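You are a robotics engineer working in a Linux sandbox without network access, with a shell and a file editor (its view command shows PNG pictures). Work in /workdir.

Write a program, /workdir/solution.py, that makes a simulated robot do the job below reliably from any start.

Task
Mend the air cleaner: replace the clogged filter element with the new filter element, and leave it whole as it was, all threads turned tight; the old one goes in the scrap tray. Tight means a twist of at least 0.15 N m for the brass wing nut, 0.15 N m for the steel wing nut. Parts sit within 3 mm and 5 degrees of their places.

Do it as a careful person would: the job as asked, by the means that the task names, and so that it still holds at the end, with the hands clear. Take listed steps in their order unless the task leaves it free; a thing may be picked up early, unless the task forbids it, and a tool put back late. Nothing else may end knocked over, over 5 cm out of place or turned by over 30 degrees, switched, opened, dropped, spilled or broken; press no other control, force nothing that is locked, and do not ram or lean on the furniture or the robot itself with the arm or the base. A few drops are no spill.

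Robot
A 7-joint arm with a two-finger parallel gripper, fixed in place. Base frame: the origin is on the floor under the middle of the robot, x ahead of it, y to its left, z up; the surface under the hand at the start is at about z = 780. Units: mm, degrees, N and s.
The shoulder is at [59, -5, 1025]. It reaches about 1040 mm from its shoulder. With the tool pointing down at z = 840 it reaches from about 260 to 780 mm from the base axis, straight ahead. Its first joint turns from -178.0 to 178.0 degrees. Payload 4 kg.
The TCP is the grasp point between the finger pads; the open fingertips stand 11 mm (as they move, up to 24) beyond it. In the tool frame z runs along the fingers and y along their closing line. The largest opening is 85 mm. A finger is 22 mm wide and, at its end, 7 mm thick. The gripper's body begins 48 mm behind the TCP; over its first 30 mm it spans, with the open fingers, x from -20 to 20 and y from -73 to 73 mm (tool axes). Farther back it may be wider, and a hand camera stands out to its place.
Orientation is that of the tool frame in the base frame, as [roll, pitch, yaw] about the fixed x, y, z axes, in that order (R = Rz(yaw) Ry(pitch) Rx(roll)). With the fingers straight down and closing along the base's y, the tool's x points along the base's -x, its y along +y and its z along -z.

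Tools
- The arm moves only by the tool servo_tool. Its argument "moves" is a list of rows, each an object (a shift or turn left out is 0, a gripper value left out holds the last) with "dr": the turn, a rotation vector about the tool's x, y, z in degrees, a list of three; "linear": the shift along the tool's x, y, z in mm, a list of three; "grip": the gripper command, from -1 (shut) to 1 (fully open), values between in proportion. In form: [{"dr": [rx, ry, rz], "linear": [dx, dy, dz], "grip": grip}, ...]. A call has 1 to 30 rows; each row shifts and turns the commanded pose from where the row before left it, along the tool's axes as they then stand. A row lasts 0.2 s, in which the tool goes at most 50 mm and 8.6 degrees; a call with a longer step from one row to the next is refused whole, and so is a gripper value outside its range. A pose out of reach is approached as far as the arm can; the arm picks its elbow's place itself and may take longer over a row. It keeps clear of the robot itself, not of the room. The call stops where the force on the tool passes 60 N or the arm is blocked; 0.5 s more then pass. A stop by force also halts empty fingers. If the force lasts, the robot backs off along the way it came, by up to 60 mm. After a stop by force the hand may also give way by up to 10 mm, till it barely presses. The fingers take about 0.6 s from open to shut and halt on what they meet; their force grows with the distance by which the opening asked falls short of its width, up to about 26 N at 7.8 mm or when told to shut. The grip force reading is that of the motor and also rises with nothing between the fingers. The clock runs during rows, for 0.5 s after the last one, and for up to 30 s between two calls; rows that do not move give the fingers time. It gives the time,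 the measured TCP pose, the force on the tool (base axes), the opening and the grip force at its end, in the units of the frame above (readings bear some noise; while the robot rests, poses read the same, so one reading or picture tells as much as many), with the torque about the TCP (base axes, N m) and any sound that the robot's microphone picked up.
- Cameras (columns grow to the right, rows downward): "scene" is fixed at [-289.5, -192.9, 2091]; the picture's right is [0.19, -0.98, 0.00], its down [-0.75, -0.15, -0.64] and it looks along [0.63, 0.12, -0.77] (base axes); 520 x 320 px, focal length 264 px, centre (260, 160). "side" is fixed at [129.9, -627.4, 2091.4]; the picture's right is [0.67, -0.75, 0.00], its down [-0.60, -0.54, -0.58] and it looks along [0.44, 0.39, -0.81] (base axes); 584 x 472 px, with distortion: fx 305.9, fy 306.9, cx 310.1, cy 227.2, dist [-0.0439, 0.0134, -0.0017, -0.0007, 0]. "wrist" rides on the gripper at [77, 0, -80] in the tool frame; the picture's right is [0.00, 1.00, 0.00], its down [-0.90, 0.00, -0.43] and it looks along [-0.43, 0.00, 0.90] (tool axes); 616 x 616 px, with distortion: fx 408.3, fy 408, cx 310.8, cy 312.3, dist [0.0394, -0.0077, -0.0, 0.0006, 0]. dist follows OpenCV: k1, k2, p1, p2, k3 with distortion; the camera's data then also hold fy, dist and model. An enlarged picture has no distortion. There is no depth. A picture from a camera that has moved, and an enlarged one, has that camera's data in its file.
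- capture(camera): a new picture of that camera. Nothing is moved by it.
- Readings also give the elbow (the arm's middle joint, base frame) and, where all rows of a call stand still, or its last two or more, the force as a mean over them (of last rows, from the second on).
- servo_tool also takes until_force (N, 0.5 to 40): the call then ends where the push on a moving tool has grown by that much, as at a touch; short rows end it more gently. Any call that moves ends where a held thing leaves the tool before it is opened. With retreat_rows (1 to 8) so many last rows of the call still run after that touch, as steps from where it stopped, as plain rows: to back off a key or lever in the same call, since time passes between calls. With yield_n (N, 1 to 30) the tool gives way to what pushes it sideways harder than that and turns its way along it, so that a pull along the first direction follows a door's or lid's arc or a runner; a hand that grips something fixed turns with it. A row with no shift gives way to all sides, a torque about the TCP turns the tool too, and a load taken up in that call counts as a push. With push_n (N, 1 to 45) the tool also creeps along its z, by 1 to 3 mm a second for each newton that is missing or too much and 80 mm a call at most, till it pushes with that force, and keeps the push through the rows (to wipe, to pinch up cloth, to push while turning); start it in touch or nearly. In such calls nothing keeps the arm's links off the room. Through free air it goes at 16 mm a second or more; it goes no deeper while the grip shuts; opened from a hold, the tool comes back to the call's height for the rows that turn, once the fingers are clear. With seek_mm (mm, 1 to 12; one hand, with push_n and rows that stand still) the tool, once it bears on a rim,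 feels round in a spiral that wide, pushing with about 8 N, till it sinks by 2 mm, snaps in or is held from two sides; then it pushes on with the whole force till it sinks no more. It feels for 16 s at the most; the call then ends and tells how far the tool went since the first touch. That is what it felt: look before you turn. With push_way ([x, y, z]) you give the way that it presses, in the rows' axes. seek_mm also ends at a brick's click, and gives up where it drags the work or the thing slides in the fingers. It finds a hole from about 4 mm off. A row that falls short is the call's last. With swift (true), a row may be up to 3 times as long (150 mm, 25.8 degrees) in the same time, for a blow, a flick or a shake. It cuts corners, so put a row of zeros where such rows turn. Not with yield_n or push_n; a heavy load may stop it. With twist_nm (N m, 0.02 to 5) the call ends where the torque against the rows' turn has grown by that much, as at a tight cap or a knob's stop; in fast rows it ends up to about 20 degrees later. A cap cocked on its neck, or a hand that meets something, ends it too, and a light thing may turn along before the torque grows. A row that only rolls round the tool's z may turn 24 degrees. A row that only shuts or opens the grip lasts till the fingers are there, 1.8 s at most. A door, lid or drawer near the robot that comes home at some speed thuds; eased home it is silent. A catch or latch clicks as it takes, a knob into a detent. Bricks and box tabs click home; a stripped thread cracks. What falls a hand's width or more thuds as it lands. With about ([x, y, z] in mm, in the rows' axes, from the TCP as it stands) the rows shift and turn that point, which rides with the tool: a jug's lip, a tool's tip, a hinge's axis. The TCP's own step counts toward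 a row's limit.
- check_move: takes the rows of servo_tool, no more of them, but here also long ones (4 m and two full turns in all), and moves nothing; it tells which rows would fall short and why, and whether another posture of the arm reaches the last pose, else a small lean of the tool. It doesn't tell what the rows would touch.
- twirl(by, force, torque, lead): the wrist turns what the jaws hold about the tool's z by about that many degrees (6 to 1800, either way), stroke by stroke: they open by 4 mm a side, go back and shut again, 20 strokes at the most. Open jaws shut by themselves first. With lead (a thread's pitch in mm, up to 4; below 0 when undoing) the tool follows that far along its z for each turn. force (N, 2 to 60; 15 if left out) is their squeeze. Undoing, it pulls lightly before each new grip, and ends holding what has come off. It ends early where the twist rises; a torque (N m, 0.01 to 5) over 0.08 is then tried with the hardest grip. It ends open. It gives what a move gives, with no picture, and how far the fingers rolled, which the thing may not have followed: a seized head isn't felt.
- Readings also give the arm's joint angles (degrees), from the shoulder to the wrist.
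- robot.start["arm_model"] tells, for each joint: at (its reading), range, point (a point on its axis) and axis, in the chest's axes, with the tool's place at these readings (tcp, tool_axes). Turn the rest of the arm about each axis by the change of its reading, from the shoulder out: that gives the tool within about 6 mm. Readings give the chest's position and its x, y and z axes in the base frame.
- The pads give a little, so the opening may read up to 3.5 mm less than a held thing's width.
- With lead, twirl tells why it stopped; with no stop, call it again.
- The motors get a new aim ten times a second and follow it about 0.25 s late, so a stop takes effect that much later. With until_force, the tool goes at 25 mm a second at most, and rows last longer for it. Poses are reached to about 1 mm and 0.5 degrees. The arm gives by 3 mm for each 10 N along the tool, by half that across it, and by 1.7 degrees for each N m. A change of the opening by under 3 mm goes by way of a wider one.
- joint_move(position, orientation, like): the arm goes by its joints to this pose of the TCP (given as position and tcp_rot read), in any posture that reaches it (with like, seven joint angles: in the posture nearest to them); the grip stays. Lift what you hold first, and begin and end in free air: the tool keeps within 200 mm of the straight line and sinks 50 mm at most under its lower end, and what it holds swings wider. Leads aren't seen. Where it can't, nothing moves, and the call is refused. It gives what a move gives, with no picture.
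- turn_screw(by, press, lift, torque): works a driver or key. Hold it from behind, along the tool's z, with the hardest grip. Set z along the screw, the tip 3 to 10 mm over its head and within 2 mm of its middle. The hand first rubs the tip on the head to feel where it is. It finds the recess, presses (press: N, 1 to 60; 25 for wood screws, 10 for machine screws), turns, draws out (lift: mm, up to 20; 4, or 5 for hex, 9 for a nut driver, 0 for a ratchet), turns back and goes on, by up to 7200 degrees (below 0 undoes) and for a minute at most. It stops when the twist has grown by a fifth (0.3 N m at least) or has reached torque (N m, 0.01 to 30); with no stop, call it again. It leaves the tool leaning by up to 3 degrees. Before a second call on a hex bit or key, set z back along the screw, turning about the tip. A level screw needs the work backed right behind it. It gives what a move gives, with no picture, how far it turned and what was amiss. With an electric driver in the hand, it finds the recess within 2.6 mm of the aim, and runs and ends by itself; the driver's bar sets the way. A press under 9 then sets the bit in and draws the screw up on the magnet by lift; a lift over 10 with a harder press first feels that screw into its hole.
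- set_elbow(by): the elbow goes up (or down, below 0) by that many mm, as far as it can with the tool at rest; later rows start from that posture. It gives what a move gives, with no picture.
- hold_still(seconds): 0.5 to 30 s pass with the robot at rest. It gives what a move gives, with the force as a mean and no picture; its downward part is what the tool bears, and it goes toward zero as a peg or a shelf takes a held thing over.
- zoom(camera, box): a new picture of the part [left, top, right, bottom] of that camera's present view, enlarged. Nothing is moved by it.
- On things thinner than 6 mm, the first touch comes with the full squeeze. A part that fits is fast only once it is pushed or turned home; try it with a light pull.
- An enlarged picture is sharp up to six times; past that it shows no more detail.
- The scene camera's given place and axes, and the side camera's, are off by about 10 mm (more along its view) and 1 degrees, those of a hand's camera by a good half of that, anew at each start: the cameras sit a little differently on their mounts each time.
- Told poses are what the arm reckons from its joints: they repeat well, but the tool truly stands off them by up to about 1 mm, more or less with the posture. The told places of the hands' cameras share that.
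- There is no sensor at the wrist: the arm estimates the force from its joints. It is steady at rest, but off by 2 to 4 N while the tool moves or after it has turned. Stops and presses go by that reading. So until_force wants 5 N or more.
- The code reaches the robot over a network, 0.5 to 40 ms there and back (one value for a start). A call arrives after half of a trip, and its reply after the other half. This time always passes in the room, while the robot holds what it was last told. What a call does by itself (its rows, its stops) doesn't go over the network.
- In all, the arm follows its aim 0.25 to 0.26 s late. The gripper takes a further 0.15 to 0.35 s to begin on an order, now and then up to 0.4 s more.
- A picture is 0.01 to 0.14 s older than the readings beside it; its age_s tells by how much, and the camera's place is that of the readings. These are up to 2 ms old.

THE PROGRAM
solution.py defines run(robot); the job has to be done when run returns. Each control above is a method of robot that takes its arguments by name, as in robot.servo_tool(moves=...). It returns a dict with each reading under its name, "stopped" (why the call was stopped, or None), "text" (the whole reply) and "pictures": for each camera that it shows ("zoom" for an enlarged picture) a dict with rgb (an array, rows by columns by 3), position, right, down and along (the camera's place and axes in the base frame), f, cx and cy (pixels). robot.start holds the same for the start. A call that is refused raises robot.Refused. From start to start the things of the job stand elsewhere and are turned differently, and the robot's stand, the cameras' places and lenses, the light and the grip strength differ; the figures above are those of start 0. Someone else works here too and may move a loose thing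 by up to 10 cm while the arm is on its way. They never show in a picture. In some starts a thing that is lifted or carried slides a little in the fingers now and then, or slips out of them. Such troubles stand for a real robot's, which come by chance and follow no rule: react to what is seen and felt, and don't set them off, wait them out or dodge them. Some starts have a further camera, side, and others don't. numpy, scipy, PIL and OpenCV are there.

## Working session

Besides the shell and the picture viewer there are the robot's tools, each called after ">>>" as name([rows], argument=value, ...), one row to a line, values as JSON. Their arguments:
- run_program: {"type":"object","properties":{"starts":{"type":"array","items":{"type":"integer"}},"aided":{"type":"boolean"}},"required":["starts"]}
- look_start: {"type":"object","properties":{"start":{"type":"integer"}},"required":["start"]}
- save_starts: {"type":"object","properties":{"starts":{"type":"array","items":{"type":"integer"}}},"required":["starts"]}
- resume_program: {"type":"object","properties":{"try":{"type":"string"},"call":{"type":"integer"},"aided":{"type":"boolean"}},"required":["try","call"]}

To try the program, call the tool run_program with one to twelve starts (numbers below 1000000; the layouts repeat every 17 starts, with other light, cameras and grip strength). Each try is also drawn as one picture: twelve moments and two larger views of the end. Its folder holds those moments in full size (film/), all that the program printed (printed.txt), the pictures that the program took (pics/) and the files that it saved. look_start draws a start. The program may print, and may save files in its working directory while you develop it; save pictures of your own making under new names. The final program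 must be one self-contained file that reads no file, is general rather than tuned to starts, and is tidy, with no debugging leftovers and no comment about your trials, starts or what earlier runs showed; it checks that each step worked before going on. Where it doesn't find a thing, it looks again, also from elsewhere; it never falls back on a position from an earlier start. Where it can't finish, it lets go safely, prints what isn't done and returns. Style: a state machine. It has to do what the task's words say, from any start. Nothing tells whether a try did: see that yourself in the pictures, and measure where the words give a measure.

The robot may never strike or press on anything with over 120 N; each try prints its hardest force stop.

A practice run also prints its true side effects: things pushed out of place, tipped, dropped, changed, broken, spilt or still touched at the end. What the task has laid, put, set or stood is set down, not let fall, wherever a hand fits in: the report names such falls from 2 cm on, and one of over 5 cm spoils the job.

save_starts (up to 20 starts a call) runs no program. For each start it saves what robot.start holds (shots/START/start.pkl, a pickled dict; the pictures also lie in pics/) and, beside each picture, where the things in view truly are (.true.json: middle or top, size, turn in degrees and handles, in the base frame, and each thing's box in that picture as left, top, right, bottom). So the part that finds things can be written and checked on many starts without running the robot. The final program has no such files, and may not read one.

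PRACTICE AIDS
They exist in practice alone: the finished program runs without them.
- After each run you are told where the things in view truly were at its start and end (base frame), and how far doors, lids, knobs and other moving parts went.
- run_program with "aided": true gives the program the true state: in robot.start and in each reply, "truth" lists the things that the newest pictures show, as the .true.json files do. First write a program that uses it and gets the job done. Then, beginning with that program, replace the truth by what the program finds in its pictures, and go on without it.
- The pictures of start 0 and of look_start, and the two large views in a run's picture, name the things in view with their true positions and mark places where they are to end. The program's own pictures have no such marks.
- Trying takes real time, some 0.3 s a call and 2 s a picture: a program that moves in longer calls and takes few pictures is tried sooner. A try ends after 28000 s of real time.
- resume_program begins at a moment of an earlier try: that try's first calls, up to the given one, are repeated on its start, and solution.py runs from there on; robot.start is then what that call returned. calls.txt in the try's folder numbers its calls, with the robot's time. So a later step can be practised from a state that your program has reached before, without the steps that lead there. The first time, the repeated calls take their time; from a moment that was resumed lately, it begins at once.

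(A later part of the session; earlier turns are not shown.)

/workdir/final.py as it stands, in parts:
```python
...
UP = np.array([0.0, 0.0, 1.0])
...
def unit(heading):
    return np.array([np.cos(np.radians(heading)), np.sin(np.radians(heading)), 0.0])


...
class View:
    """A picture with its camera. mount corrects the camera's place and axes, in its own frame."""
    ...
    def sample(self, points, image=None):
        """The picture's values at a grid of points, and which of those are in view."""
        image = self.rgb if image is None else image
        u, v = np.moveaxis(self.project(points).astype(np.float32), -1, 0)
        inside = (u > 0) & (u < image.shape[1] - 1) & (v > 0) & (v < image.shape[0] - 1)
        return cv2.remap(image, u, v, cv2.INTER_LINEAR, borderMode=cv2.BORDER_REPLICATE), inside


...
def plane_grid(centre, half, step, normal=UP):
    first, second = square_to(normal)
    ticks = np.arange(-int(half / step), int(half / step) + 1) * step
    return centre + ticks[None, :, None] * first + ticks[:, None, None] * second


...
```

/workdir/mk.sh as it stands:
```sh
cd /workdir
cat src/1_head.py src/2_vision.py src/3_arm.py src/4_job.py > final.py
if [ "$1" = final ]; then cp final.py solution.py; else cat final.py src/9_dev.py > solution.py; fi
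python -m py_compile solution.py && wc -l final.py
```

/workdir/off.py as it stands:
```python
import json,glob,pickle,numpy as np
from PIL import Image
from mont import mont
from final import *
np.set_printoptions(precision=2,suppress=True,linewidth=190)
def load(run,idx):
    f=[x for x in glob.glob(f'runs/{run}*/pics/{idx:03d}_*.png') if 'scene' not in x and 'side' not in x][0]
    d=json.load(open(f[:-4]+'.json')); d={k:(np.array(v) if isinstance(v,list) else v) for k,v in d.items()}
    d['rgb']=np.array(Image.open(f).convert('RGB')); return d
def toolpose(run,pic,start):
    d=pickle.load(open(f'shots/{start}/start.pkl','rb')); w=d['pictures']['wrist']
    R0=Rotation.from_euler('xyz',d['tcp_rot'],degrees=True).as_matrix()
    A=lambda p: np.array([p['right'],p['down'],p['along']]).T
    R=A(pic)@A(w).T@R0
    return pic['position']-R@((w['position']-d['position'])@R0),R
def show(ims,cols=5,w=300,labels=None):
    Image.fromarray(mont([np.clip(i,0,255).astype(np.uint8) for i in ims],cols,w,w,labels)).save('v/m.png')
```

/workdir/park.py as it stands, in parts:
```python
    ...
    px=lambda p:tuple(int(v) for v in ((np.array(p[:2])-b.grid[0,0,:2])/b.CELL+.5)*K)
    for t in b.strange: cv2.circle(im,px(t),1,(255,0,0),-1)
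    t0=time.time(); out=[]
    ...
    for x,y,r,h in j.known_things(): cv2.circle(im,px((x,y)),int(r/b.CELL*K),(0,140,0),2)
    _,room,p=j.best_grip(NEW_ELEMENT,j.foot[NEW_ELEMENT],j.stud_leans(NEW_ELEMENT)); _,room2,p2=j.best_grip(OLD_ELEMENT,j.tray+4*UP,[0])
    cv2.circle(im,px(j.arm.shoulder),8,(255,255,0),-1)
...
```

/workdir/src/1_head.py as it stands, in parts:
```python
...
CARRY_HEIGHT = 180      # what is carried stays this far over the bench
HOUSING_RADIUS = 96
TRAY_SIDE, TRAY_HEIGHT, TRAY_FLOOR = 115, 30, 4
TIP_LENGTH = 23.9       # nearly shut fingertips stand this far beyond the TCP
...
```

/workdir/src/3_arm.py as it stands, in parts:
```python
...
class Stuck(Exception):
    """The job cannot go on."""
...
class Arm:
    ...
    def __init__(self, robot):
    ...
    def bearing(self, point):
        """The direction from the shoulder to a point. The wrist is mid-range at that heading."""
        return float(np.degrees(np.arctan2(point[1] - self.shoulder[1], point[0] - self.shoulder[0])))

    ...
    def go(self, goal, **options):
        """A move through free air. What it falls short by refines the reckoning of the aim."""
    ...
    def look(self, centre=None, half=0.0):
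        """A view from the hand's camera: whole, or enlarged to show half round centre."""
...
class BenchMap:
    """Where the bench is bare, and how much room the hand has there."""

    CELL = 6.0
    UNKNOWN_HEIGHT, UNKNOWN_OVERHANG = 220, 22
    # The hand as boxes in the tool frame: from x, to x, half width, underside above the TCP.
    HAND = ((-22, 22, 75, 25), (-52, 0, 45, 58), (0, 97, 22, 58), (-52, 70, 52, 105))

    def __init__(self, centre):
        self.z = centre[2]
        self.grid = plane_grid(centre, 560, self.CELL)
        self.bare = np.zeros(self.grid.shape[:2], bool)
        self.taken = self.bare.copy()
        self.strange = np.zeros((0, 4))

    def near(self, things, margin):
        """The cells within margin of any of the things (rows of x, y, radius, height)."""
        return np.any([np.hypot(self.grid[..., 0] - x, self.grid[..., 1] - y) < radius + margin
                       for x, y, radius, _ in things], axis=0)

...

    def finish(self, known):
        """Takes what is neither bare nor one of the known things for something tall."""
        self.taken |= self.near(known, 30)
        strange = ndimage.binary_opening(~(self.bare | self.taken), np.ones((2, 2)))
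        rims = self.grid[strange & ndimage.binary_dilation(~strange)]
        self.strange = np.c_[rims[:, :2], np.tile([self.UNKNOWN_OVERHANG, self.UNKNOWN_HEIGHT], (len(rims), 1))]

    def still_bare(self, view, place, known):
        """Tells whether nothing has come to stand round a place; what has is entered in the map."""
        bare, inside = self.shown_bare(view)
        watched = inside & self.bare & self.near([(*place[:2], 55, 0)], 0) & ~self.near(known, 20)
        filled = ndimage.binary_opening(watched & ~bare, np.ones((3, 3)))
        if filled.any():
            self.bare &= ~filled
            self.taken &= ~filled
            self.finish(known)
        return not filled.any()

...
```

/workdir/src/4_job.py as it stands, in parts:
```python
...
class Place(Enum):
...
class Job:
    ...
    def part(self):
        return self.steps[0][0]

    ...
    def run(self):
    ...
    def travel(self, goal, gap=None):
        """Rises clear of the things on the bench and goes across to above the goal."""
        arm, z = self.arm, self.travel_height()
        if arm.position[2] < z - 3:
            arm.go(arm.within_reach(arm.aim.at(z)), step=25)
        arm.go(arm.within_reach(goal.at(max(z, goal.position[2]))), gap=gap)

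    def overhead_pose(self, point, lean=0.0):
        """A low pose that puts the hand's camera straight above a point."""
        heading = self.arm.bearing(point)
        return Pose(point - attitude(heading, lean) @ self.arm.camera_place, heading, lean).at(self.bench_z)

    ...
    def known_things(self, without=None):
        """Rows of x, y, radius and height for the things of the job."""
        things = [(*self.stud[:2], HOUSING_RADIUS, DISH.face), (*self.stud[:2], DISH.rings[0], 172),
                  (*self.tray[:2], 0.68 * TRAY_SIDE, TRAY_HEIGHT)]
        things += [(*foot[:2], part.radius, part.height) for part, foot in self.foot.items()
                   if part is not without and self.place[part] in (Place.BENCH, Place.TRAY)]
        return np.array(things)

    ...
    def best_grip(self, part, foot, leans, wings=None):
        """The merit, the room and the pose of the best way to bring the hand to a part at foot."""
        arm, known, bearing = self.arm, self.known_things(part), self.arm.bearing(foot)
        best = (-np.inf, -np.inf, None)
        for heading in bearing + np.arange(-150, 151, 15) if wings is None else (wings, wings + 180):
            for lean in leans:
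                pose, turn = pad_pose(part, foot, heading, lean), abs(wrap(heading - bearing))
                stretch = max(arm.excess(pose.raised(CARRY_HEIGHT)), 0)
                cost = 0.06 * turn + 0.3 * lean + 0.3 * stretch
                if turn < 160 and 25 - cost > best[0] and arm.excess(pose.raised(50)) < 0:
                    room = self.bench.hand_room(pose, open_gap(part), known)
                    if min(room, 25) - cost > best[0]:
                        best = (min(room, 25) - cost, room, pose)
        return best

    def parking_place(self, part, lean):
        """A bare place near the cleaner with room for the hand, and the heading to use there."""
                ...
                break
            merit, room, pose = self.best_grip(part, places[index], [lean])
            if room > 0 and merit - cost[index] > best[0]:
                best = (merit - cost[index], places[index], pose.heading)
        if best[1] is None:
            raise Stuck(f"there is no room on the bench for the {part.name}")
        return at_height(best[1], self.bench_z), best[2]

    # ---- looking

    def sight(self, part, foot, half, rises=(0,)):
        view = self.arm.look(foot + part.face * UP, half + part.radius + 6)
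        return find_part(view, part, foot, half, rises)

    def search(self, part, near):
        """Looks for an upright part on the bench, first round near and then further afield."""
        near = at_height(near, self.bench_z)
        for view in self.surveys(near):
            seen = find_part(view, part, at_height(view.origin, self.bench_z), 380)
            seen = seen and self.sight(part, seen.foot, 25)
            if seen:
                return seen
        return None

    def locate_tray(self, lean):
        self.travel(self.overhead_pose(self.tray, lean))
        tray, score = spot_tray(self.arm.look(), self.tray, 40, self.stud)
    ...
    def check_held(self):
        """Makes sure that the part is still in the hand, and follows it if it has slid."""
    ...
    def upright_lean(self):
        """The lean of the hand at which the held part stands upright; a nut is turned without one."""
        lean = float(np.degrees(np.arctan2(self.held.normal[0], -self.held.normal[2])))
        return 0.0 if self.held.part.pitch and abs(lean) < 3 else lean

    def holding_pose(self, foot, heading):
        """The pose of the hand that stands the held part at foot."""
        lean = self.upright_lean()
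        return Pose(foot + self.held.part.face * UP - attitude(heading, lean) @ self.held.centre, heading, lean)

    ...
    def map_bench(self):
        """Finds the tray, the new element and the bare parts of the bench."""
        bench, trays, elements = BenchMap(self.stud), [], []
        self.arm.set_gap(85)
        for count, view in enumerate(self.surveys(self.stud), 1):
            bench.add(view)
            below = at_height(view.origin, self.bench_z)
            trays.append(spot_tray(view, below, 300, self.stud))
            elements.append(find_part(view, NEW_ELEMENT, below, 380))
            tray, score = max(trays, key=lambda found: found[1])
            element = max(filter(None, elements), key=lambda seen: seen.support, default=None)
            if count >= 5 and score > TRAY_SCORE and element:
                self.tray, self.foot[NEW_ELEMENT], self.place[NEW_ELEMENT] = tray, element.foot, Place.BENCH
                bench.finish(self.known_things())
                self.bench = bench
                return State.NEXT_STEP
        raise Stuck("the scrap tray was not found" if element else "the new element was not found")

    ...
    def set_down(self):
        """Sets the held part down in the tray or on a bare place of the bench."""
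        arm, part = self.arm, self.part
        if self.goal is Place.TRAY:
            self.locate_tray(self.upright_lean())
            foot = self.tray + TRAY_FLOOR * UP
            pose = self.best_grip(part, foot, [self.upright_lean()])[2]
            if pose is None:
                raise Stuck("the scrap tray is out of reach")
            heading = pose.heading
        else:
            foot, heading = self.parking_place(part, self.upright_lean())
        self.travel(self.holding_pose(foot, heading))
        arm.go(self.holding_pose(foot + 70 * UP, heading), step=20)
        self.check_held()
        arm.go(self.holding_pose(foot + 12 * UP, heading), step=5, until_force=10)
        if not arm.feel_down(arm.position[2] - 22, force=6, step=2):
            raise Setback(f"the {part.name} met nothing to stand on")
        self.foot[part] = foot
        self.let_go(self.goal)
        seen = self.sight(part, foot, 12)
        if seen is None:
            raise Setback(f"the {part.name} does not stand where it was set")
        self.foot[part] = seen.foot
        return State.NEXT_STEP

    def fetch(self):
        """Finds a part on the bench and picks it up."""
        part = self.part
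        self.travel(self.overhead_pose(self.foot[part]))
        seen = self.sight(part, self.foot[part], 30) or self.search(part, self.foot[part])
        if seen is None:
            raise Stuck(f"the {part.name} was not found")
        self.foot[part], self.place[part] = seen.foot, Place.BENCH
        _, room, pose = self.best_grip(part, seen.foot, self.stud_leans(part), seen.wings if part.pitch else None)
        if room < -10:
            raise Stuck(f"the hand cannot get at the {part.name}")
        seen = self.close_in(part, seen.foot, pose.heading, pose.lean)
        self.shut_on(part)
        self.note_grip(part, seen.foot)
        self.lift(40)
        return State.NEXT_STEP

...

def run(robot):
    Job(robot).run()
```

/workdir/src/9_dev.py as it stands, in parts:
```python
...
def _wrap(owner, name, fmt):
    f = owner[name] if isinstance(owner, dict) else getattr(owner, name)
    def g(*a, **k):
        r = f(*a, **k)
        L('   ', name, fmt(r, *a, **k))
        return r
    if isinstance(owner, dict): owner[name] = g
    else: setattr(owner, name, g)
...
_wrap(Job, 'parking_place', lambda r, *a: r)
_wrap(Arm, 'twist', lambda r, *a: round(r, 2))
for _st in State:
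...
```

View /workdir/v/m.png

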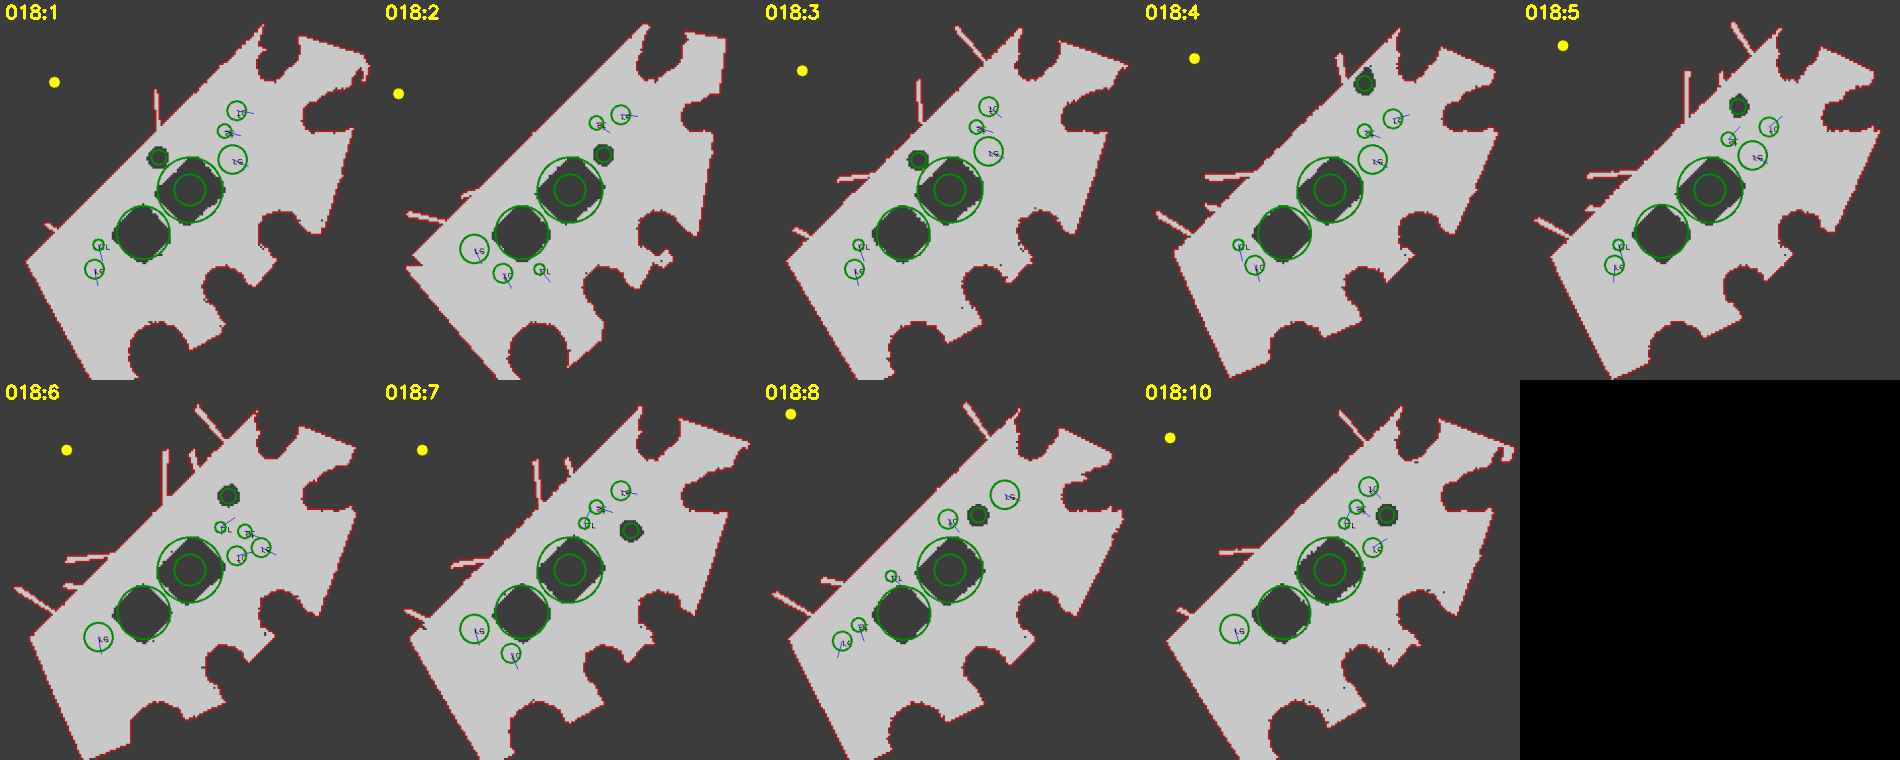

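```bash
cd /workdir; cat > t7.py <<'E'
from park import *
d=pickle.load(open('runs/018_start4/map.pkl','rb'))
u,v=unit(45),unit(-45)
for k in (0,1,2,3,4):
    V=View(d['views'][k],d['mount'],d['white'])
    for uu in (-60,0,60,200):
        vs=np.arange(-260,-150,0.5); pts=d['stud']+uu*u+vs[:,None]*v
        im,ins=V.sample(pts[None]); g=im[0].mean(1); gr=np.gradient(ndimage.gaussian_filter1d(g,1))
        if ins.all(): print(k,uu,'cam v',round((V.origin-d['stud'])@v),'h',round(V.origin[2]-d['z']),'edges',vs[gr.argmax()],vs[gr.argmin()],round(gr.max()),round(gr.min()))
E
python t7.py
```

```text
0 -60 cam v 4 h 410 edges -233.5 -213.5 24 -14
0 0 cam v 4 h 410 edges -233.5 -213.5 38 -13
0 60 cam v 4 h 410 edges -233.0 -213.5 23 -12
0 200 cam v 4 h 410 edges -255.0 -259.5 1 -5
1 200 cam v 0 h 409 edges -236.5 -216.5 24 -13
2 -60 cam v -138 h 410 edges -231.0 -207.0 28 -18
2 0 cam v -138 h 410 edges -231.0 -211.0 43 -16
2 60 cam v -138 h 410 edges -231.0 -207.0 24 -15
2 200 cam v -138 h 410 edges -230.5 -211.0 24 -17
3 -60 cam v -134 h 409 edges -231.5 -211.5 24 -16
3 0 cam v -134 h 409 edges -231.5 -211.5 23 -17
3 60 cam v -134 h 409 edges -231.5 -212.0 34 -16
3 200 cam v -134 h 409 edges -231.5 -211.5 28 -15
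```

```bash
cd /workdir; python - <<'E'
p='src/3_arm.py'; s=open(p).read()
s=s.replace('''    UNKNOWN_HEIGHT, UNKNOWN_OVERHANG = 220, 22
''','''    UNKNOWN_THING = (22, 220)   # overhang and height allowed for
    FRONT_EDGE = (0, 15)
''')
s=s.replace('''    def __init__(self, centre):
        self.z = centre[2]
        self.grid = plane_grid(centre, 560, self.CELL)
''','''    def __init__(self, centre, outward):
        self.z = centre[2]
        self.grid = plane_grid(centre, 560, self.CELL)
        self.front = (self.grid - centre) @ outward < 0
''')
old=s[s.index('    def finish(self'):s.index('    def still_bare(')]
new='''    def finish(self, known):
        """Takes what is neither bare nor one of the known things for something tall, or the bench's edge."""
        self.bare = ndimage.binary_opening(self.bare, np.ones((4, 4)))
        self.taken |= self.near(known, 30)
        outline = cv2.convexHull(cv2.findNonZero(self.bare.astype(np.uint8)))
        within = ndimage.binary_erosion(cv2.fillConvexPoly(np.zeros(self.bare.shape), outline, 1), iterations=3)
        strange = ndimage.binary_opening(~(self.bare | self.taken), np.ones((2, 2)))
        rims = strange & ndimage.binary_dilation(~strange)
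        sizes = np.where((self.front & ~within)[rims][:, None], self.FRONT_EDGE, self.UNKNOWN_THING)
        self.strange = np.c_[self.grid[rims][:, :2], sizes]

'''
s=s.replace(old,new); open(p,'w').write(s)
p='src/4_job.py'; s=open(p).read()
s=s.replace("BenchMap(self.stud), [], []","BenchMap(self.stud, unit(self.arm.bearing(self.stud))), [], []")
s=s.replace('''    # ---- looking
''','''    def free_place(self, part):
        """A parking place that is still bare when the camera looks down on it, and the heading for it."""
        for _ in range(5):
            foot, heading = self.parking_place(part, self.upright_lean())
            self.travel(self.overhead_pose(foot, self.upright_lean()))
            if self.bench.still_bare(self.arm.look(), foot, self.known_things(part)):
                return foot, heading
        raise Stuck(f"no place on the bench stays free for the {part.name}")

    # ---- looking
''')
s=s.replace("foot, heading = self.parking_place(part, self.upright_lean())\n        self.travel(self.holding","foot, heading = self.free_place(part)\n        self.travel(self.holding")
s=s.replace('''        arm.go(self.holding_pose(foot + 70 * UP, heading), step=20)
        self.check_held()''','''        arm.go(self.holding_pose(foot + 70 * UP, heading), step=5, until_force=12)
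        self.check_held()''')
s=s.replace('''            seen = seen and self.sight(part, seen.foot, 25)
            if seen:
                return seen
''','''            if seen:
                self.travel(self.overhead_pose(seen.foot))
                seen = self.sight(part, seen.foot, 30)
            if seen:
                return seen
''')
open(p,'w').write(s)
p='src/9_dev.py'; s=open(p).read()
s=s.replace("_wrap(Arm, 'twist'","_wrap(BenchMap, 'still_bare', lambda r, *a: r)\n_wrap(Arm, 'twist'")
open(p,'w').write(s)
E
sh mk.sh; sed -i 's/cv2.circle(im,px(t),1,(255,0,0),-1)/cv2.circle(im,px(t),2,(255,0,0) if t[3]>100 else (0,200,255),-1)/' park.py; python park.py 018:1 018:2 018:3 018:4 018:5 018:6 018:7 018:8 018:10
```

```text
1244 final.py
1 ['steel r483 t0 room26', 'red c r552 t0 room36', 'brass r381 t0 room28', 'retai r405 t15 room26', 'foam  r411 t0 room29'] new room20 lean24 t-15 tray room45 t0 1.4s
2 ['steel r425 t0 room31', 'red c r483 t0 room35', 'brass r415 t0 room27', 'retai r574 t0 room25', 'foam  r442 t0 room116'] new room29 lean0 t45 tray room50 t0 1.1s
3 ['steel r528 t0 room26', 'red c r599 t0 room36', 'brass r430 t0 room28', 'retai r450 t15 room27', 'foam  r456 t0 room30'] new room14 lean24 t0 tray room46 t0 1.7s
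4 ['steel r408 t0 room25', 'red c r555 t0 room31', 'brass r443 t0 room26', 'retai r410 t0 room23', 'foam  r437 t0 room32'] new room10 lean40 t91 tray room44 t0 0.9s
5 ['steel r458 t0 room25', 'red c r479 t0 room32', 'brass r492 t0 room26', 'retai r635 t0 room30', 'foam  r515 t0 room84'] new room44 lean0 t0 tray room46 t0 0.7s
6 ['steel r385 t0 room26', 'red c r588 t0 room45', 'brass r424 t0 room25', 'retai r518 t0 room26', 'foam  r578 t0 room98'] new room38 lean0 t0 tray room44 t0 3.5s
7 ['steel r406 t0 room28', 'red c r443 t0 room45', 'brass r441 t0 room27', 'retai r552 t0 room26', 'foam  r434 t0 room93'] new room68 lean0 t0 tray room47 t0 0.8s
8 ['steel r509 t0 room26', 'red c r526 t0 room33', 'brass r537 t0 room30', 'retai r555 t15 room26', 'foam  r561 t0 room34'] new room35 lean0 t0 tray room45 t0 0.4s
10 ['steel r456 t0 room28', 'red c r492 t0 room42', 'brass r491 t0 room28', 'retai r560 t0 room26', 'foam  r508 t0 room86'] new room67 lean8 t0 tray room44 t0 0.7s
```

View /workdir/v/m.png

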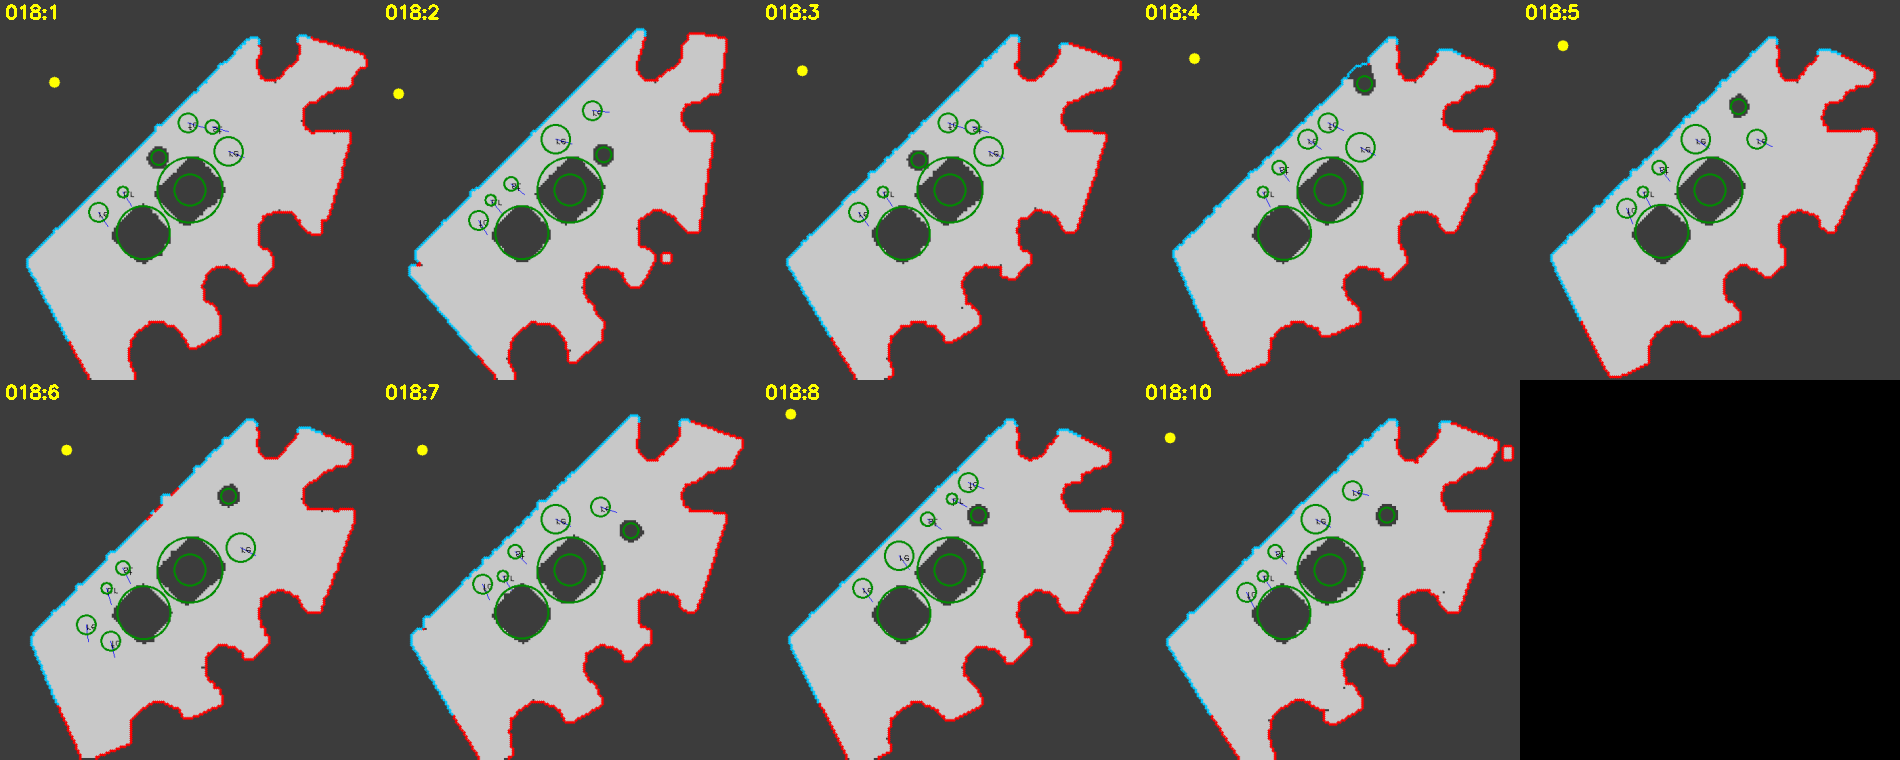

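```bash
cd /workdir; cat > t7.py <<'E'
from park import *
d=pickle.load(open('runs/018_start4/map.pkl','rb'))
u,v=unit(45),unit(-45)
for k in (0,2,3):
    V=View(d['views'][k],d['mount'],d['white'])
    print('cam',round((V.origin-d['stud'])@u),round((V.origin-d['stud'])@v))
    for nm,a,b,o in (('v@u+65',v,u,65),('v@u-65',v,u,-65),('u@v-52',u,v,-52)):
        vs=np.arange(-110,110,0.5); pts=d['stud']+o*b+vs[:,None]*a
        im,ins=V.sample(pts[None]); g=np.log(im[0]+5); gr=np.linalg.norm(np.gradient(ndimage.gaussian_filter1d(g,1.5,axis=0),axis=0),axis=1)
        pk=[vs[i] for i in range(1,len(vs)-1) if gr[i]>gr[i-1] and gr[i]>gr[i+1] and gr[i]>0.025]
        print(nm,pk)
V=View(d['views'][1],d['mount'],d['white'])
ims=[]
for k in (1,2):
  V=View(d['views'][k],d['mount'],d['white'])
  for h in (0,100,160):
    g=plane_grid(np.array([691,-21,780.+h]),130,0.7); im,ins=V.sample(g); im=im.copy()
    for r in (50,70,90): cv2.circle(im,(im.shape[1]//2,im.shape[0]//2),int(r/.7),(255,0,0),1)
    ims.append(im[::-1])
show(ims,6,300)
E
python t7.py; python - <<'E'
import json
for t in json.load(open('/workdir/shots/4/pics/'+[f for f in __import__('os').listdir('/workdir/shots/4/pics') if 'scene.true' in f][0])):
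    if isinstance(t,dict) and ('mint' in t['name'] or 'hous' in t['name']): print(t)
E
```

```text
cam 2 4
v@u+65 [np.float64(-63.0), np.float64(-59.0), np.float64(67.0), np.float64(71.5)]
v@u-65 [np.float64(-63.0), np.float64(-58.5), np.float64(67.5), np.float64(72.0)]
u@v-52 [np.float64(-83.5), np.float64(-80.5), np.float64(-78.0), np.float64(-29.5), np.float64(-24.0), np.float64(-20.0), np.float64(17.5), np.float64(22.5), np.float64(24.0), np.float64(28.0), np.float64(77.5), np.float64(84.0)]
cam 112 -138
v@u+65 [np.float64(-61.5), np.float64(-56.0), np.float64(-52.5), np.float64(73.0), np.float64(77.0)]
v@u-65 [np.float64(-60.0), np.float64(-56.0), np.float64(-52.5), np.float64(-6.5), np.float64(-1.5), np.float64(1.5), np.float64(6.5), np.float64(17.5), np.float64(34.0), np.float64(38.0), np.float64(41.0), np.float64(47.5), np.float64(66.5), np.float64(74.0), np.float64(80.0), np.float64(107.0)]
u@v-52 [np.float64(72.0), np.float64(74.5), np.float64(79.0), np.float64(81.5)]
cam -109 -134
v@u+65 [np.float64(-62.0), np.float64(-59.5), np.float64(-57.0), np.float64(-53.0), np.float64(-8.0), np.float64(-3.5), np.float64(-1.0), np.float64(14.0), np.float64(31.5), np.float64(36.0), np.float64(43.5), np.float64(58.5), np.float64(62.5), np.float64(66.0), np.float64(70.0), np.float64(76.0), np.float64(102.5), np.float64(106.0)]
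v@u-65 [np.float64(-66.0), np.float64(-61.5), np.float64(-57.0), np.float64(-53.0), np.float64(72.0), np.float64(76.5)]
u@v-52 [np.float64(-82.0), np.float64(-79.5), np.float64(-75.0), np.float64(-72.0), np.float64(83.0)]
```

View /workdir/v/m.png

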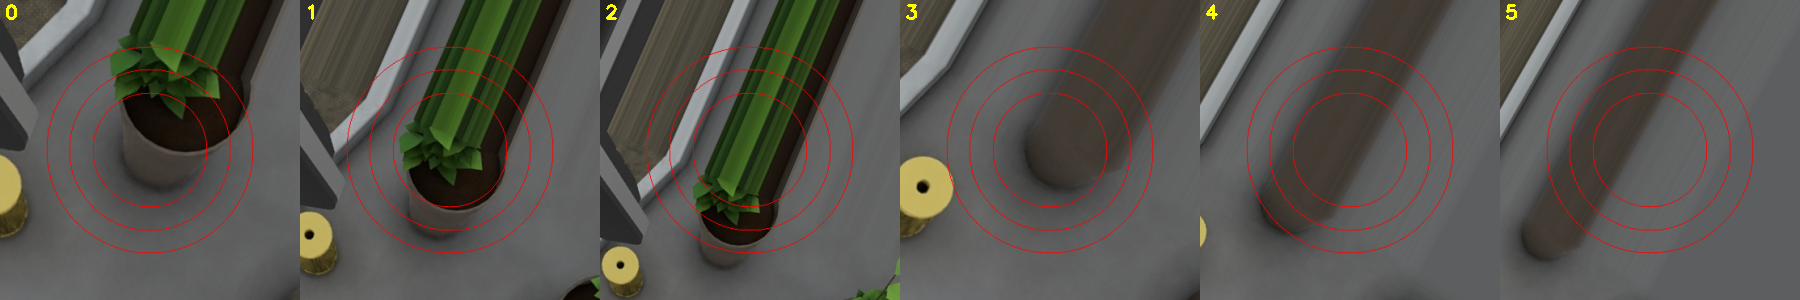

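```bash
cd /workdir; python - <<'E'
p='src/3_arm.py'; s=open(p).read()
s=s.replace("UNKNOWN_THING = (22, 220) ","UNKNOWN_THING = (14, 220) ")
open(p,'w').write(s)
p='src/1_head.py'; s=open(p).read()
s=s.replace("HOUSING_RADIUS = 96\n","HOUSING = ((96, 28), (60, 66), (3, 163))    # radius and height of its base, its dish and its stud\n")
open(p,'w').write(s)
p='src/4_job.py'; s=open(p).read()
old=s[s.index('        things = [(*self.stud[:2], HOUSING_RADIUS'):s.index('        return np.array(things)')]
new='''        things = [(*self.stud[:2], *size) for size in HOUSING] + [(*self.tray[:2], 0.68 * TRAY_SIDE, TRAY_HEIGHT)]
        for part, place in self.place.items():
            if part is not without and place is Place.STUD:
                things.append((*self.stud[:2], part.radius, part.seat + part.height))
            elif part is not without and place in (Place.BENCH, Place.TRAY):
                things.append((*self.foot[part][:2], part.radius, part.height))
'''
s=s.replace(old,new)
s=s.replace("cost = 0.06 * turn + 0.3 * lean + 0.3 * stretch","cost = 0.06 * turn + 0.6 * lean + 0.3 * stretch")
open(p,'w').write(s)
E
sh mk.sh; sed -i "s/    _,room,p=j.best_grip(NEW/    j.place[OLD_ELEMENT]=Place.UNKNOWN\n    _,room,p=j.best_grip(NEW/" park.py; python park.py 018:1 018:2 018:3 018:4 018:5 018:6 018:7 018:8 018:10
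```

```text
1246 final.py
1 ['steel r494 t0 room28', 'red c r572 t0 room62', 'brass r394 t0 room29', 'retai r422 t0 room25', 'foam  r374 t0 room102'] new room31 lean0 t0 tray room81 t0 0.4s
2 ['steel r464 t0 room26', 'red c r430 t0 room55', 'brass r538 t0 room27', 'retai r419 t0 room26', 'foam  r516 t0 room86'] new room40 lean0 t0 tray room69 t0 0.3s
3 ['steel r540 t0 room29', 'red c r483 t0 room114', 'brass r427 t0 room26', 'retai r612 t0 room28', 'foam  r443 t0 room105'] new room27 lean0 t0 tray room82 t0 0.4s
4 ['steel r440 t0 room25', 'red c r555 t0 room61', 'brass r424 t0 room27', 'retai r454 t0 room27', 'foam  r414 t0 room43'] new room-6 lean0 t-90 tray room80 t0 0.4s
5 ['steel r479 t0 room26', 'red c r477 t0 room75', 'brass r571 t-30 room28', 'retai r641 t0 room27', 'foam  r480 t0 room33'] new room34 lean0 t0 tray room82 t0 0.6s
6 ['steel r387 t0 room25', 'red c r588 t0 room53', 'brass r422 t-15 room24', 'retai r404 t15 room29', 'foam  r465 t0 room156'] new room38 lean0 t0 tray room66 t0 1.2s
7 ['steel r454 t0 room25', 'red c r423 t0 room67', 'brass r542 t0 room29', 'retai r484 t0 room24', 'foam  r571 t0 room50'] new room49 lean0 t0 tray room80 t0 0.5s
8 ['steel r526 t0 room26', 'red c r581 t0 room203', 'brass r526 t0 room27', 'retai r561 t-15 room31', 'foam  r504 t0 room53'] new room78 lean0 t0 tray room46 t0 0.4s
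10 ['steel r502 t0 room26', 'red c r473 t0 room66', 'brass r562 t0 room29', 'retai r565 t0 room31', 'foam  r499 t0 room78'] new room75 lean8 t0 tray room80 t0 0.4s
```

```bash
cd /workdir; sed -i 's/if room < -10:/if room < -20:/' src/4_job.py; python - <<'E'
p='src/9_dev.py'; s=open(p).read()
s=s.replace("def run(robot):","def _give_up(self, reason): print('STOPPED', reason, '| at', self.steps[0][0].name, self.steps[0][1].name)\nJob.give_up = _give_up\ndef run(robot):")
open(p,'w').write(s)
E
sh mk.sh
```

```text
1246 final.py
```

>>> run_program(starts=[18,21,25,26,30,31,32,33], aided=true)

```text
start 18: the program ran to its end; ended at 202 s after 94 calls; force stops 0; side effects: none; picture: runs/019_start18/film.png
truly, at the start (base frame, mm): new filter element middle [367.0, -221.0, 807.0], turned 120.0 degrees; red cover middle [460.0, -318.0, 885.0], turned -135.0 degrees; steel wing nut middle [460.0, -318.0, 942.0], turned -135.0 degrees; air scrap top [318.0, -445.0, 784.0], turned -135.0 degrees; scrap tray middle [318.0, -445.0, 795.0], turned -135.0 degrees
truly, at the end (base frame, mm): new filter element middle [367.0, -221.0, 807.0], turned 120.0 degrees; red cover middle [461.0, -319.0, 885.0], turned -135.0 degrees; steel wing nut middle [527.0, -168.0, 790.0], turned -35.0 degrees; air scrap top [318.0, -445.0, 784.0], turned -135.0 degrees; air cleaner housing middle [460.0, -318.0, 861.0], turned -135.0 degrees; pot of mint middle [691.0, 49.0, 871.0], turned -129.0 degrees; pot of mint middle [835.0, -95.0, 870.0], turned -159.0 degrees; clay plant pot middle [721.0, -438.0, 850.0], turned -135.0 degrees; scrap tray middle [318.0, -445.0, 795.0], turned -135.0 degrees; clay plant pot middle [559.0, -601.0, 850.0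], turned -135.0 degrees
SET_DOWN: a move was stopped: stopped in row 10: the held thing left the tool; the commanded pose is now the measured one
STOPPED setback | at steel wing nut BENCH
calls 94 pics 23 cpu 15

start 21: the program ran to its end; ended at 517 s after 264 calls; force stops 0; side effects: air element is still touched; picture: runs/019_start21/film.png
truly, at the start (base frame, mm): new filter element middle [561.0, -74.0, 807.0], turned -140.0 degrees; red cover middle [460.0, -389.0, 885.0], turned -135.0 degrees; steel wing nut middle [460.0, -389.0, 942.0], turned -135.0 degrees; air scrap top [318.0, -516.0, 784.0], turned -135.0 degrees; scrap tray middle [318.0, -516.0, 795.0], turned -135.0 degrees; air cleaner housing middle [460.0, -389.0, 861.0], turned -135.0 degrees
truly, at the end (base frame, mm): new filter element middle [463.0, -394.0, 920.0], turned 152.0 degrees; foam sleeve middle [369.0, -272.0, 806.0], turned -133.0 degrees; white retaining plate middle [250.0, -403.0, 784.0], turned -155.0 degrees; red cover middle [549.0, -260.0, 827.0], turned -119.0 degrees; brass wing nut middle [321.0, -331.0, 790.0], turned -66.0 degrees; steel wing nut middle [431.0, -237.0, 790.0], turned -47.0 degrees; clogged filter element middle [311.0, -510.0, 811.0], turned -153.0 degrees; air scrap top [318.0, -516.0, 784.0], turned -135.0 degrees; air cleaner housing middle [460.0, -389.0, 861.0], turned -135.0 degrees; scrap tray middle [318.0, -516.0, 795.0], turned -135.0 degrees; clay plant pot middle [721.0, -509.0, 850.0], turned -135.0 degrees; clay plant pot middle [559.0, -672.0, 850.0], turned -135.0 degrees; pot of mint middle [835.0, -166.0, 870.0], turned -159.0 degrees; pot of mint middle [691.0, -22.0, 871.0], turned -129.0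 degrees
FIT: the new filter element stops 55.0 mm over its seat
STOPPED setback | at new filter element STUD
calls 264 pics 55 cpu 20

start 25: the program ran to its end; ended at 215 s after 93 calls; force stops 0; side effects: none; picture: runs/019_start25/film.png
truly, at the start (base frame, mm): new filter element middle [613.0, -297.0, 807.0], turned 37.0 degrees; red cover middle [530.0, -460.0, 885.0], turned -135.0 degrees; steel wing nut middle [530.0, -460.0, 942.0], turned -135.0 degrees; air scrap top [389.0, -587.0, 784.0], turned -135.0 degrees; pot of mint middle [761.0, -92.0, 871.0], turned -129.0 degrees
truly, at the end (base frame, mm): new filter element middle [613.0, -297.0, 807.0], turned 37.0 degrees; red cover middle [531.0, -461.0, 885.0], turned -135.0 degrees; steel wing nut middle [399.0, -394.0, 790.0], turned 176.0 degrees; air scrap top [389.0, -587.0, 784.0], turned -135.0 degrees; air cleaner housing middle [530.0, -460.0, 861.0], turned -135.0 degrees; scrap tray middle [389.0, -587.0, 795.0], turned -135.0 degrees
SET_DOWN: a move was stopped: stopped in row 14: the held thing left the tool; the commanded pose is now the measured one
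STOPPED setback | at steel wing nut BENCH
calls 93 pics 21 cpu 15

start 26: the program ran to its end; ended at 580 s after 312 calls; force stops 0; side effects: air plate is still touched; picture: runs/019_start26/film.png
truly, at the start (base frame, mm): new filter element middle [396.0, -181.0, 807.0], turned -17.0 degrees; red cover middle [495.0, -283.0, 885.0], turned -135.0 degrees; steel wing nut middle [495.0, -283.0, 942.0], turned -135.0 degrees; air scrap top [354.0, -410.0, 784.0], turned -135.0 degrees; air cleaner housing middle [495.0, -283.0, 861.0], turned -135.0 degrees; pot of mint middle [726.0, 85.0, 871.0], turned -129.0 degrees; scrap tray middle [354.0, -410.0, 795.0], turned -135.0 degrees
truly, at the end (base frame, mm): new filter element middle [494.0, -283.0, 865.0], turned -19.0 degrees; foam sleeve middle [493.0, -283.0, 864.0], turned -135.0 degrees; white retaining plate middle [494.0, -283.0, 905.0], turned -137.0 degrees; red cover middle [585.0, -157.0, 827.0], turned -119.0 degrees; steel wing nut middle [513.0, -122.0, 790.0], turned -30.0 degrees; clogged filter element middle [354.0, -411.0, 811.0], turned -155.0 degrees; air scrap top [354.0, -410.0, 784.0], turned -135.0 degrees; air cleaner housing middle [495.0, -283.0, 861.0], turned -135.0 degrees; scrap tray middle [354.0, -410.0, 795.0], turned -135.0 degrees; clay plant pot middle [757.0, -403.0, 850.0], turned -135.0 degrees; clay plant pot middle [594.0, -566.0, 850.0], turned -135.0 degrees; pot of mint middle [871.0, -60.0, 870.0], turned -159.0 degrees; pot of mint middle [726.0, 85.0, 871.0], turned -129.0 degrees
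FIT: the retaining plate stops 6.6 mm over its seat
STOPPED setback | at retaining plate STUD
calls 312 pics 67 cpu 21

start 30: the program ran to its end; ended at 379 s after 170 calls; force stops 0; side effects: air nut inner is still touched; picture: runs/019_start30/film.png
truly, at the start (base frame, mm): new filter element middle [736.0, -269.0, 807.0], turned 28.0 degrees; red cover middle [601.0, -318.0, 885.0], turned -135.0 degrees; steel wing nut middle [601.0, -318.0, 942.0], turned -135.0 degrees; air scrap top [460.0, -445.0, 784.0], turned -135.0 degrees
truly, at the end (base frame, mm): new filter element middle [736.0, -269.0, 807.0], turned 28.0 degrees; foam sleeve middle [602.0, -316.0, 864.0], turned 15.0 degrees; white retaining plate middle [602.0, -317.0, 897.0], turned 13.0 degrees; red cover middle [454.0, -276.0, 827.0], turned 12.0 degrees; brass wing nut middle [603.0, -315.0, 930.0], turned -95.0 degrees; steel wing nut middle [560.0, -168.0, 790.0], turned -46.0 degrees; air scrap top [460.0, -445.0, 784.0], turned -135.0 degrees; air cleaner housing middle [602.0, -317.0, 861.0], turned 35.0 degrees; scrap tray middle [460.0, -445.0, 795.0], turned -135.0 degrees; clay plant pot middle [863.0, -438.0, 850.0], turned -135.0 degrees; clay plant pot middle [700.0, -601.0, 850.0], turned -135.0 degrees; pot of mint middle [977.0, -95.0, 870.0], turned -159.0 degrees; pot of mint middle [832.0, 49.0, 871.0], turned -129.0 degrees
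TAKE_OFF: a move was stopped: stopped in row 4: the force on the tool changed by as much as was asked; the commanded pose now lies on the row's line, as far along as the tool got
STOPPED setback | at brass wing nut BENCH
calls 170 pics 32 cpu 19

start 31: the program ran to its end; ended at 535 s after 267 calls; force stops 0; side effects: air element is still touched; picture: runs/019_start31/film.png
truly, at the start (base frame, mm): new filter element middle [401.0, -283.0, 807.0], turned -154.0 degrees; red cover middle [460.0, -389.0, 885.0], turned -135.0 degrees; air scrap top [318.0, -516.0, 784.0], turned -135.0 degrees; pot of mint middle [691.0, -21.0, 871.0], turned -129.0 degrees; air cleaner housing middle [460.0, -389.0, 861.0], turned -135.0 degrees
truly, at the end (base frame, mm): new filter element middle [458.0, -390.0, 892.0], turned -174.0 degrees; foam sleeve middle [463.0, -203.0, 806.0], turned -117.0 degrees; white retaining plate middle [511.0, -131.0, 784.0], turned -122.0 degrees; red cover middle [548.0, -263.0, 827.0], turned -119.0 degrees; brass wing nut middle [224.0, -418.0, 790.0], turned -83.0 degrees; steel wing nut middle [297.0, -384.0, 790.0], turned -47.0 degrees; clogged filter element middle [308.0, -510.0, 811.0], turned -155.0 degrees; air scrap top [318.0, -516.0, 784.0], turned -135.0 degrees; air cleaner housing middle [460.0, -389.0, 861.0], turned -135.0 degrees; scrap tray middle [318.0, -516.0, 795.0], turned -135.0 degrees; clay plant pot middle [721.0, -509.0, 850.0], turned -135.0 degrees; clay plant pot middle [559.0, -672.0, 850.0], turned -135.0 degrees; pot of mint middle [835.0, -166.0, 870.0], turned -159.0 degrees; pot of mint middle [691.0, -21.0, 871.0], turned -129.0 degrees
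FIT: the new filter element stops 25.7 mm over its seat
STOPPED setback | at new filter element STUD
calls 267 pics 56 cpu 21

start 32: the program ran to its end; ended at 605 s after 316 calls; force stops 0; side effects: air plate is still touched; picture: runs/019_start32/film.png
truly, at the start (base frame, mm): new filter element middle [611.0, -174.0, 807.0], turned -5.0 degrees; red cover middle [566.0, -353.0, 885.0], turned -135.0 degrees; steel wing nut middle [566.0, -353.0, 942.0], turned -135.0 degrees; air scrap top [424.0, -481.0, 784.0], turned -135.0 degrees
truly, at the end (base frame, mm): new filter element middle [566.0, -353.0, 865.0], turned -24.0 degrees; foam sleeve middle [566.0, -352.0, 864.0], turned -136.0 degrees; white retaining plate middle [565.0, -351.0, 918.0], turned -150.0 degrees; red cover middle [417.0, -310.0, 827.0], turned -142.0 degrees; brass wing nut middle [308.0, -407.0, 790.0], turned -74.0 degrees; steel wing nut middle [486.0, -213.0, 790.0], turned 172.0 degrees; clogged filter element middle [416.0, -473.0, 811.0], turned -157.0 degrees; air scrap top [424.0, -481.0, 784.0], turned -135.0 degrees; air cleaner housing middle [566.0, -353.0, 861.0], turned -135.0 degrees; scrap tray middle [424.0, -481.0, 795.0], turned -135.0 degrees; clay plant pot middle [827.0, -474.0, 850.0], turned -135.0 degrees; clay plant pot middle [665.0, -636.0, 850.0], turned -135.0 degrees; pot of mint middle [941.0, -130.0, 870.0], turned -159.0 degrees; pot of mint middle [797.0, 14.0, 871.0], turned -129.0 degrees
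FIT: the retaining plate stops 20.9 mm over its seat
STOPPED setback | at retaining plate STUD
calls 316 pics 67 cpu 23

start 33: the program ran to its end; ended at 512 s after 261 calls; force stops 0; side effects: air element is still touched; picture: runs/019_start33/film.png
truly, at the start (base frame, mm): new filter element middle [591.0, -300.0, 807.0], turned 31.0 degrees; red cover middle [460.0, -460.0, 885.0], turned -135.0 degrees; steel wing nut middle [460.0, -460.0, 942.0], turned -135.0 degrees; air scrap top [318.0, -587.0, 784.0], turned -135.0 degrees
truly, at the end (base frame, mm): new filter element middle [461.0, -460.0, 878.0], turned 11.0 degrees; foam sleeve middle [334.0, -369.0, 806.0], turned -79.0 degrees; white retaining plate middle [539.0, -214.0, 784.0], turned -109.0 degrees; red cover middle [421.0, -312.0, 827.0], turned -126.0 degrees; brass wing nut middle [239.0, -478.0, 790.0], turned 115.0 degrees; steel wing nut middle [311.0, -431.0, 790.0], turned -67.0 degrees; clogged filter element middle [314.0, -579.0, 811.0], turned -151.0 degrees; air scrap top [318.0, -587.0, 784.0], turned -135.0 degrees; air cleaner housing middle [460.0, -460.0, 861.0], turned -135.0 degrees; scrap tray middle [318.0, -587.0, 795.0], turned -135.0 degrees; clay plant pot middle [721.0, -580.0, 850.0], turned -135.0 degrees; clay plant pot middle [559.0, -742.0, 850.0], turned -135.0 degrees; pot of mint middle [835.0, -237.0, 870.0], turned -159.0 degrees; pot of mint middle [691.0, -92.0, 871.0], turned -129.0 degrees
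FIT: the new filter element stops 12.3 mm over its seat
STOPPED setback | at new filter element STUD
calls 261 pics 55 cpu 21
```

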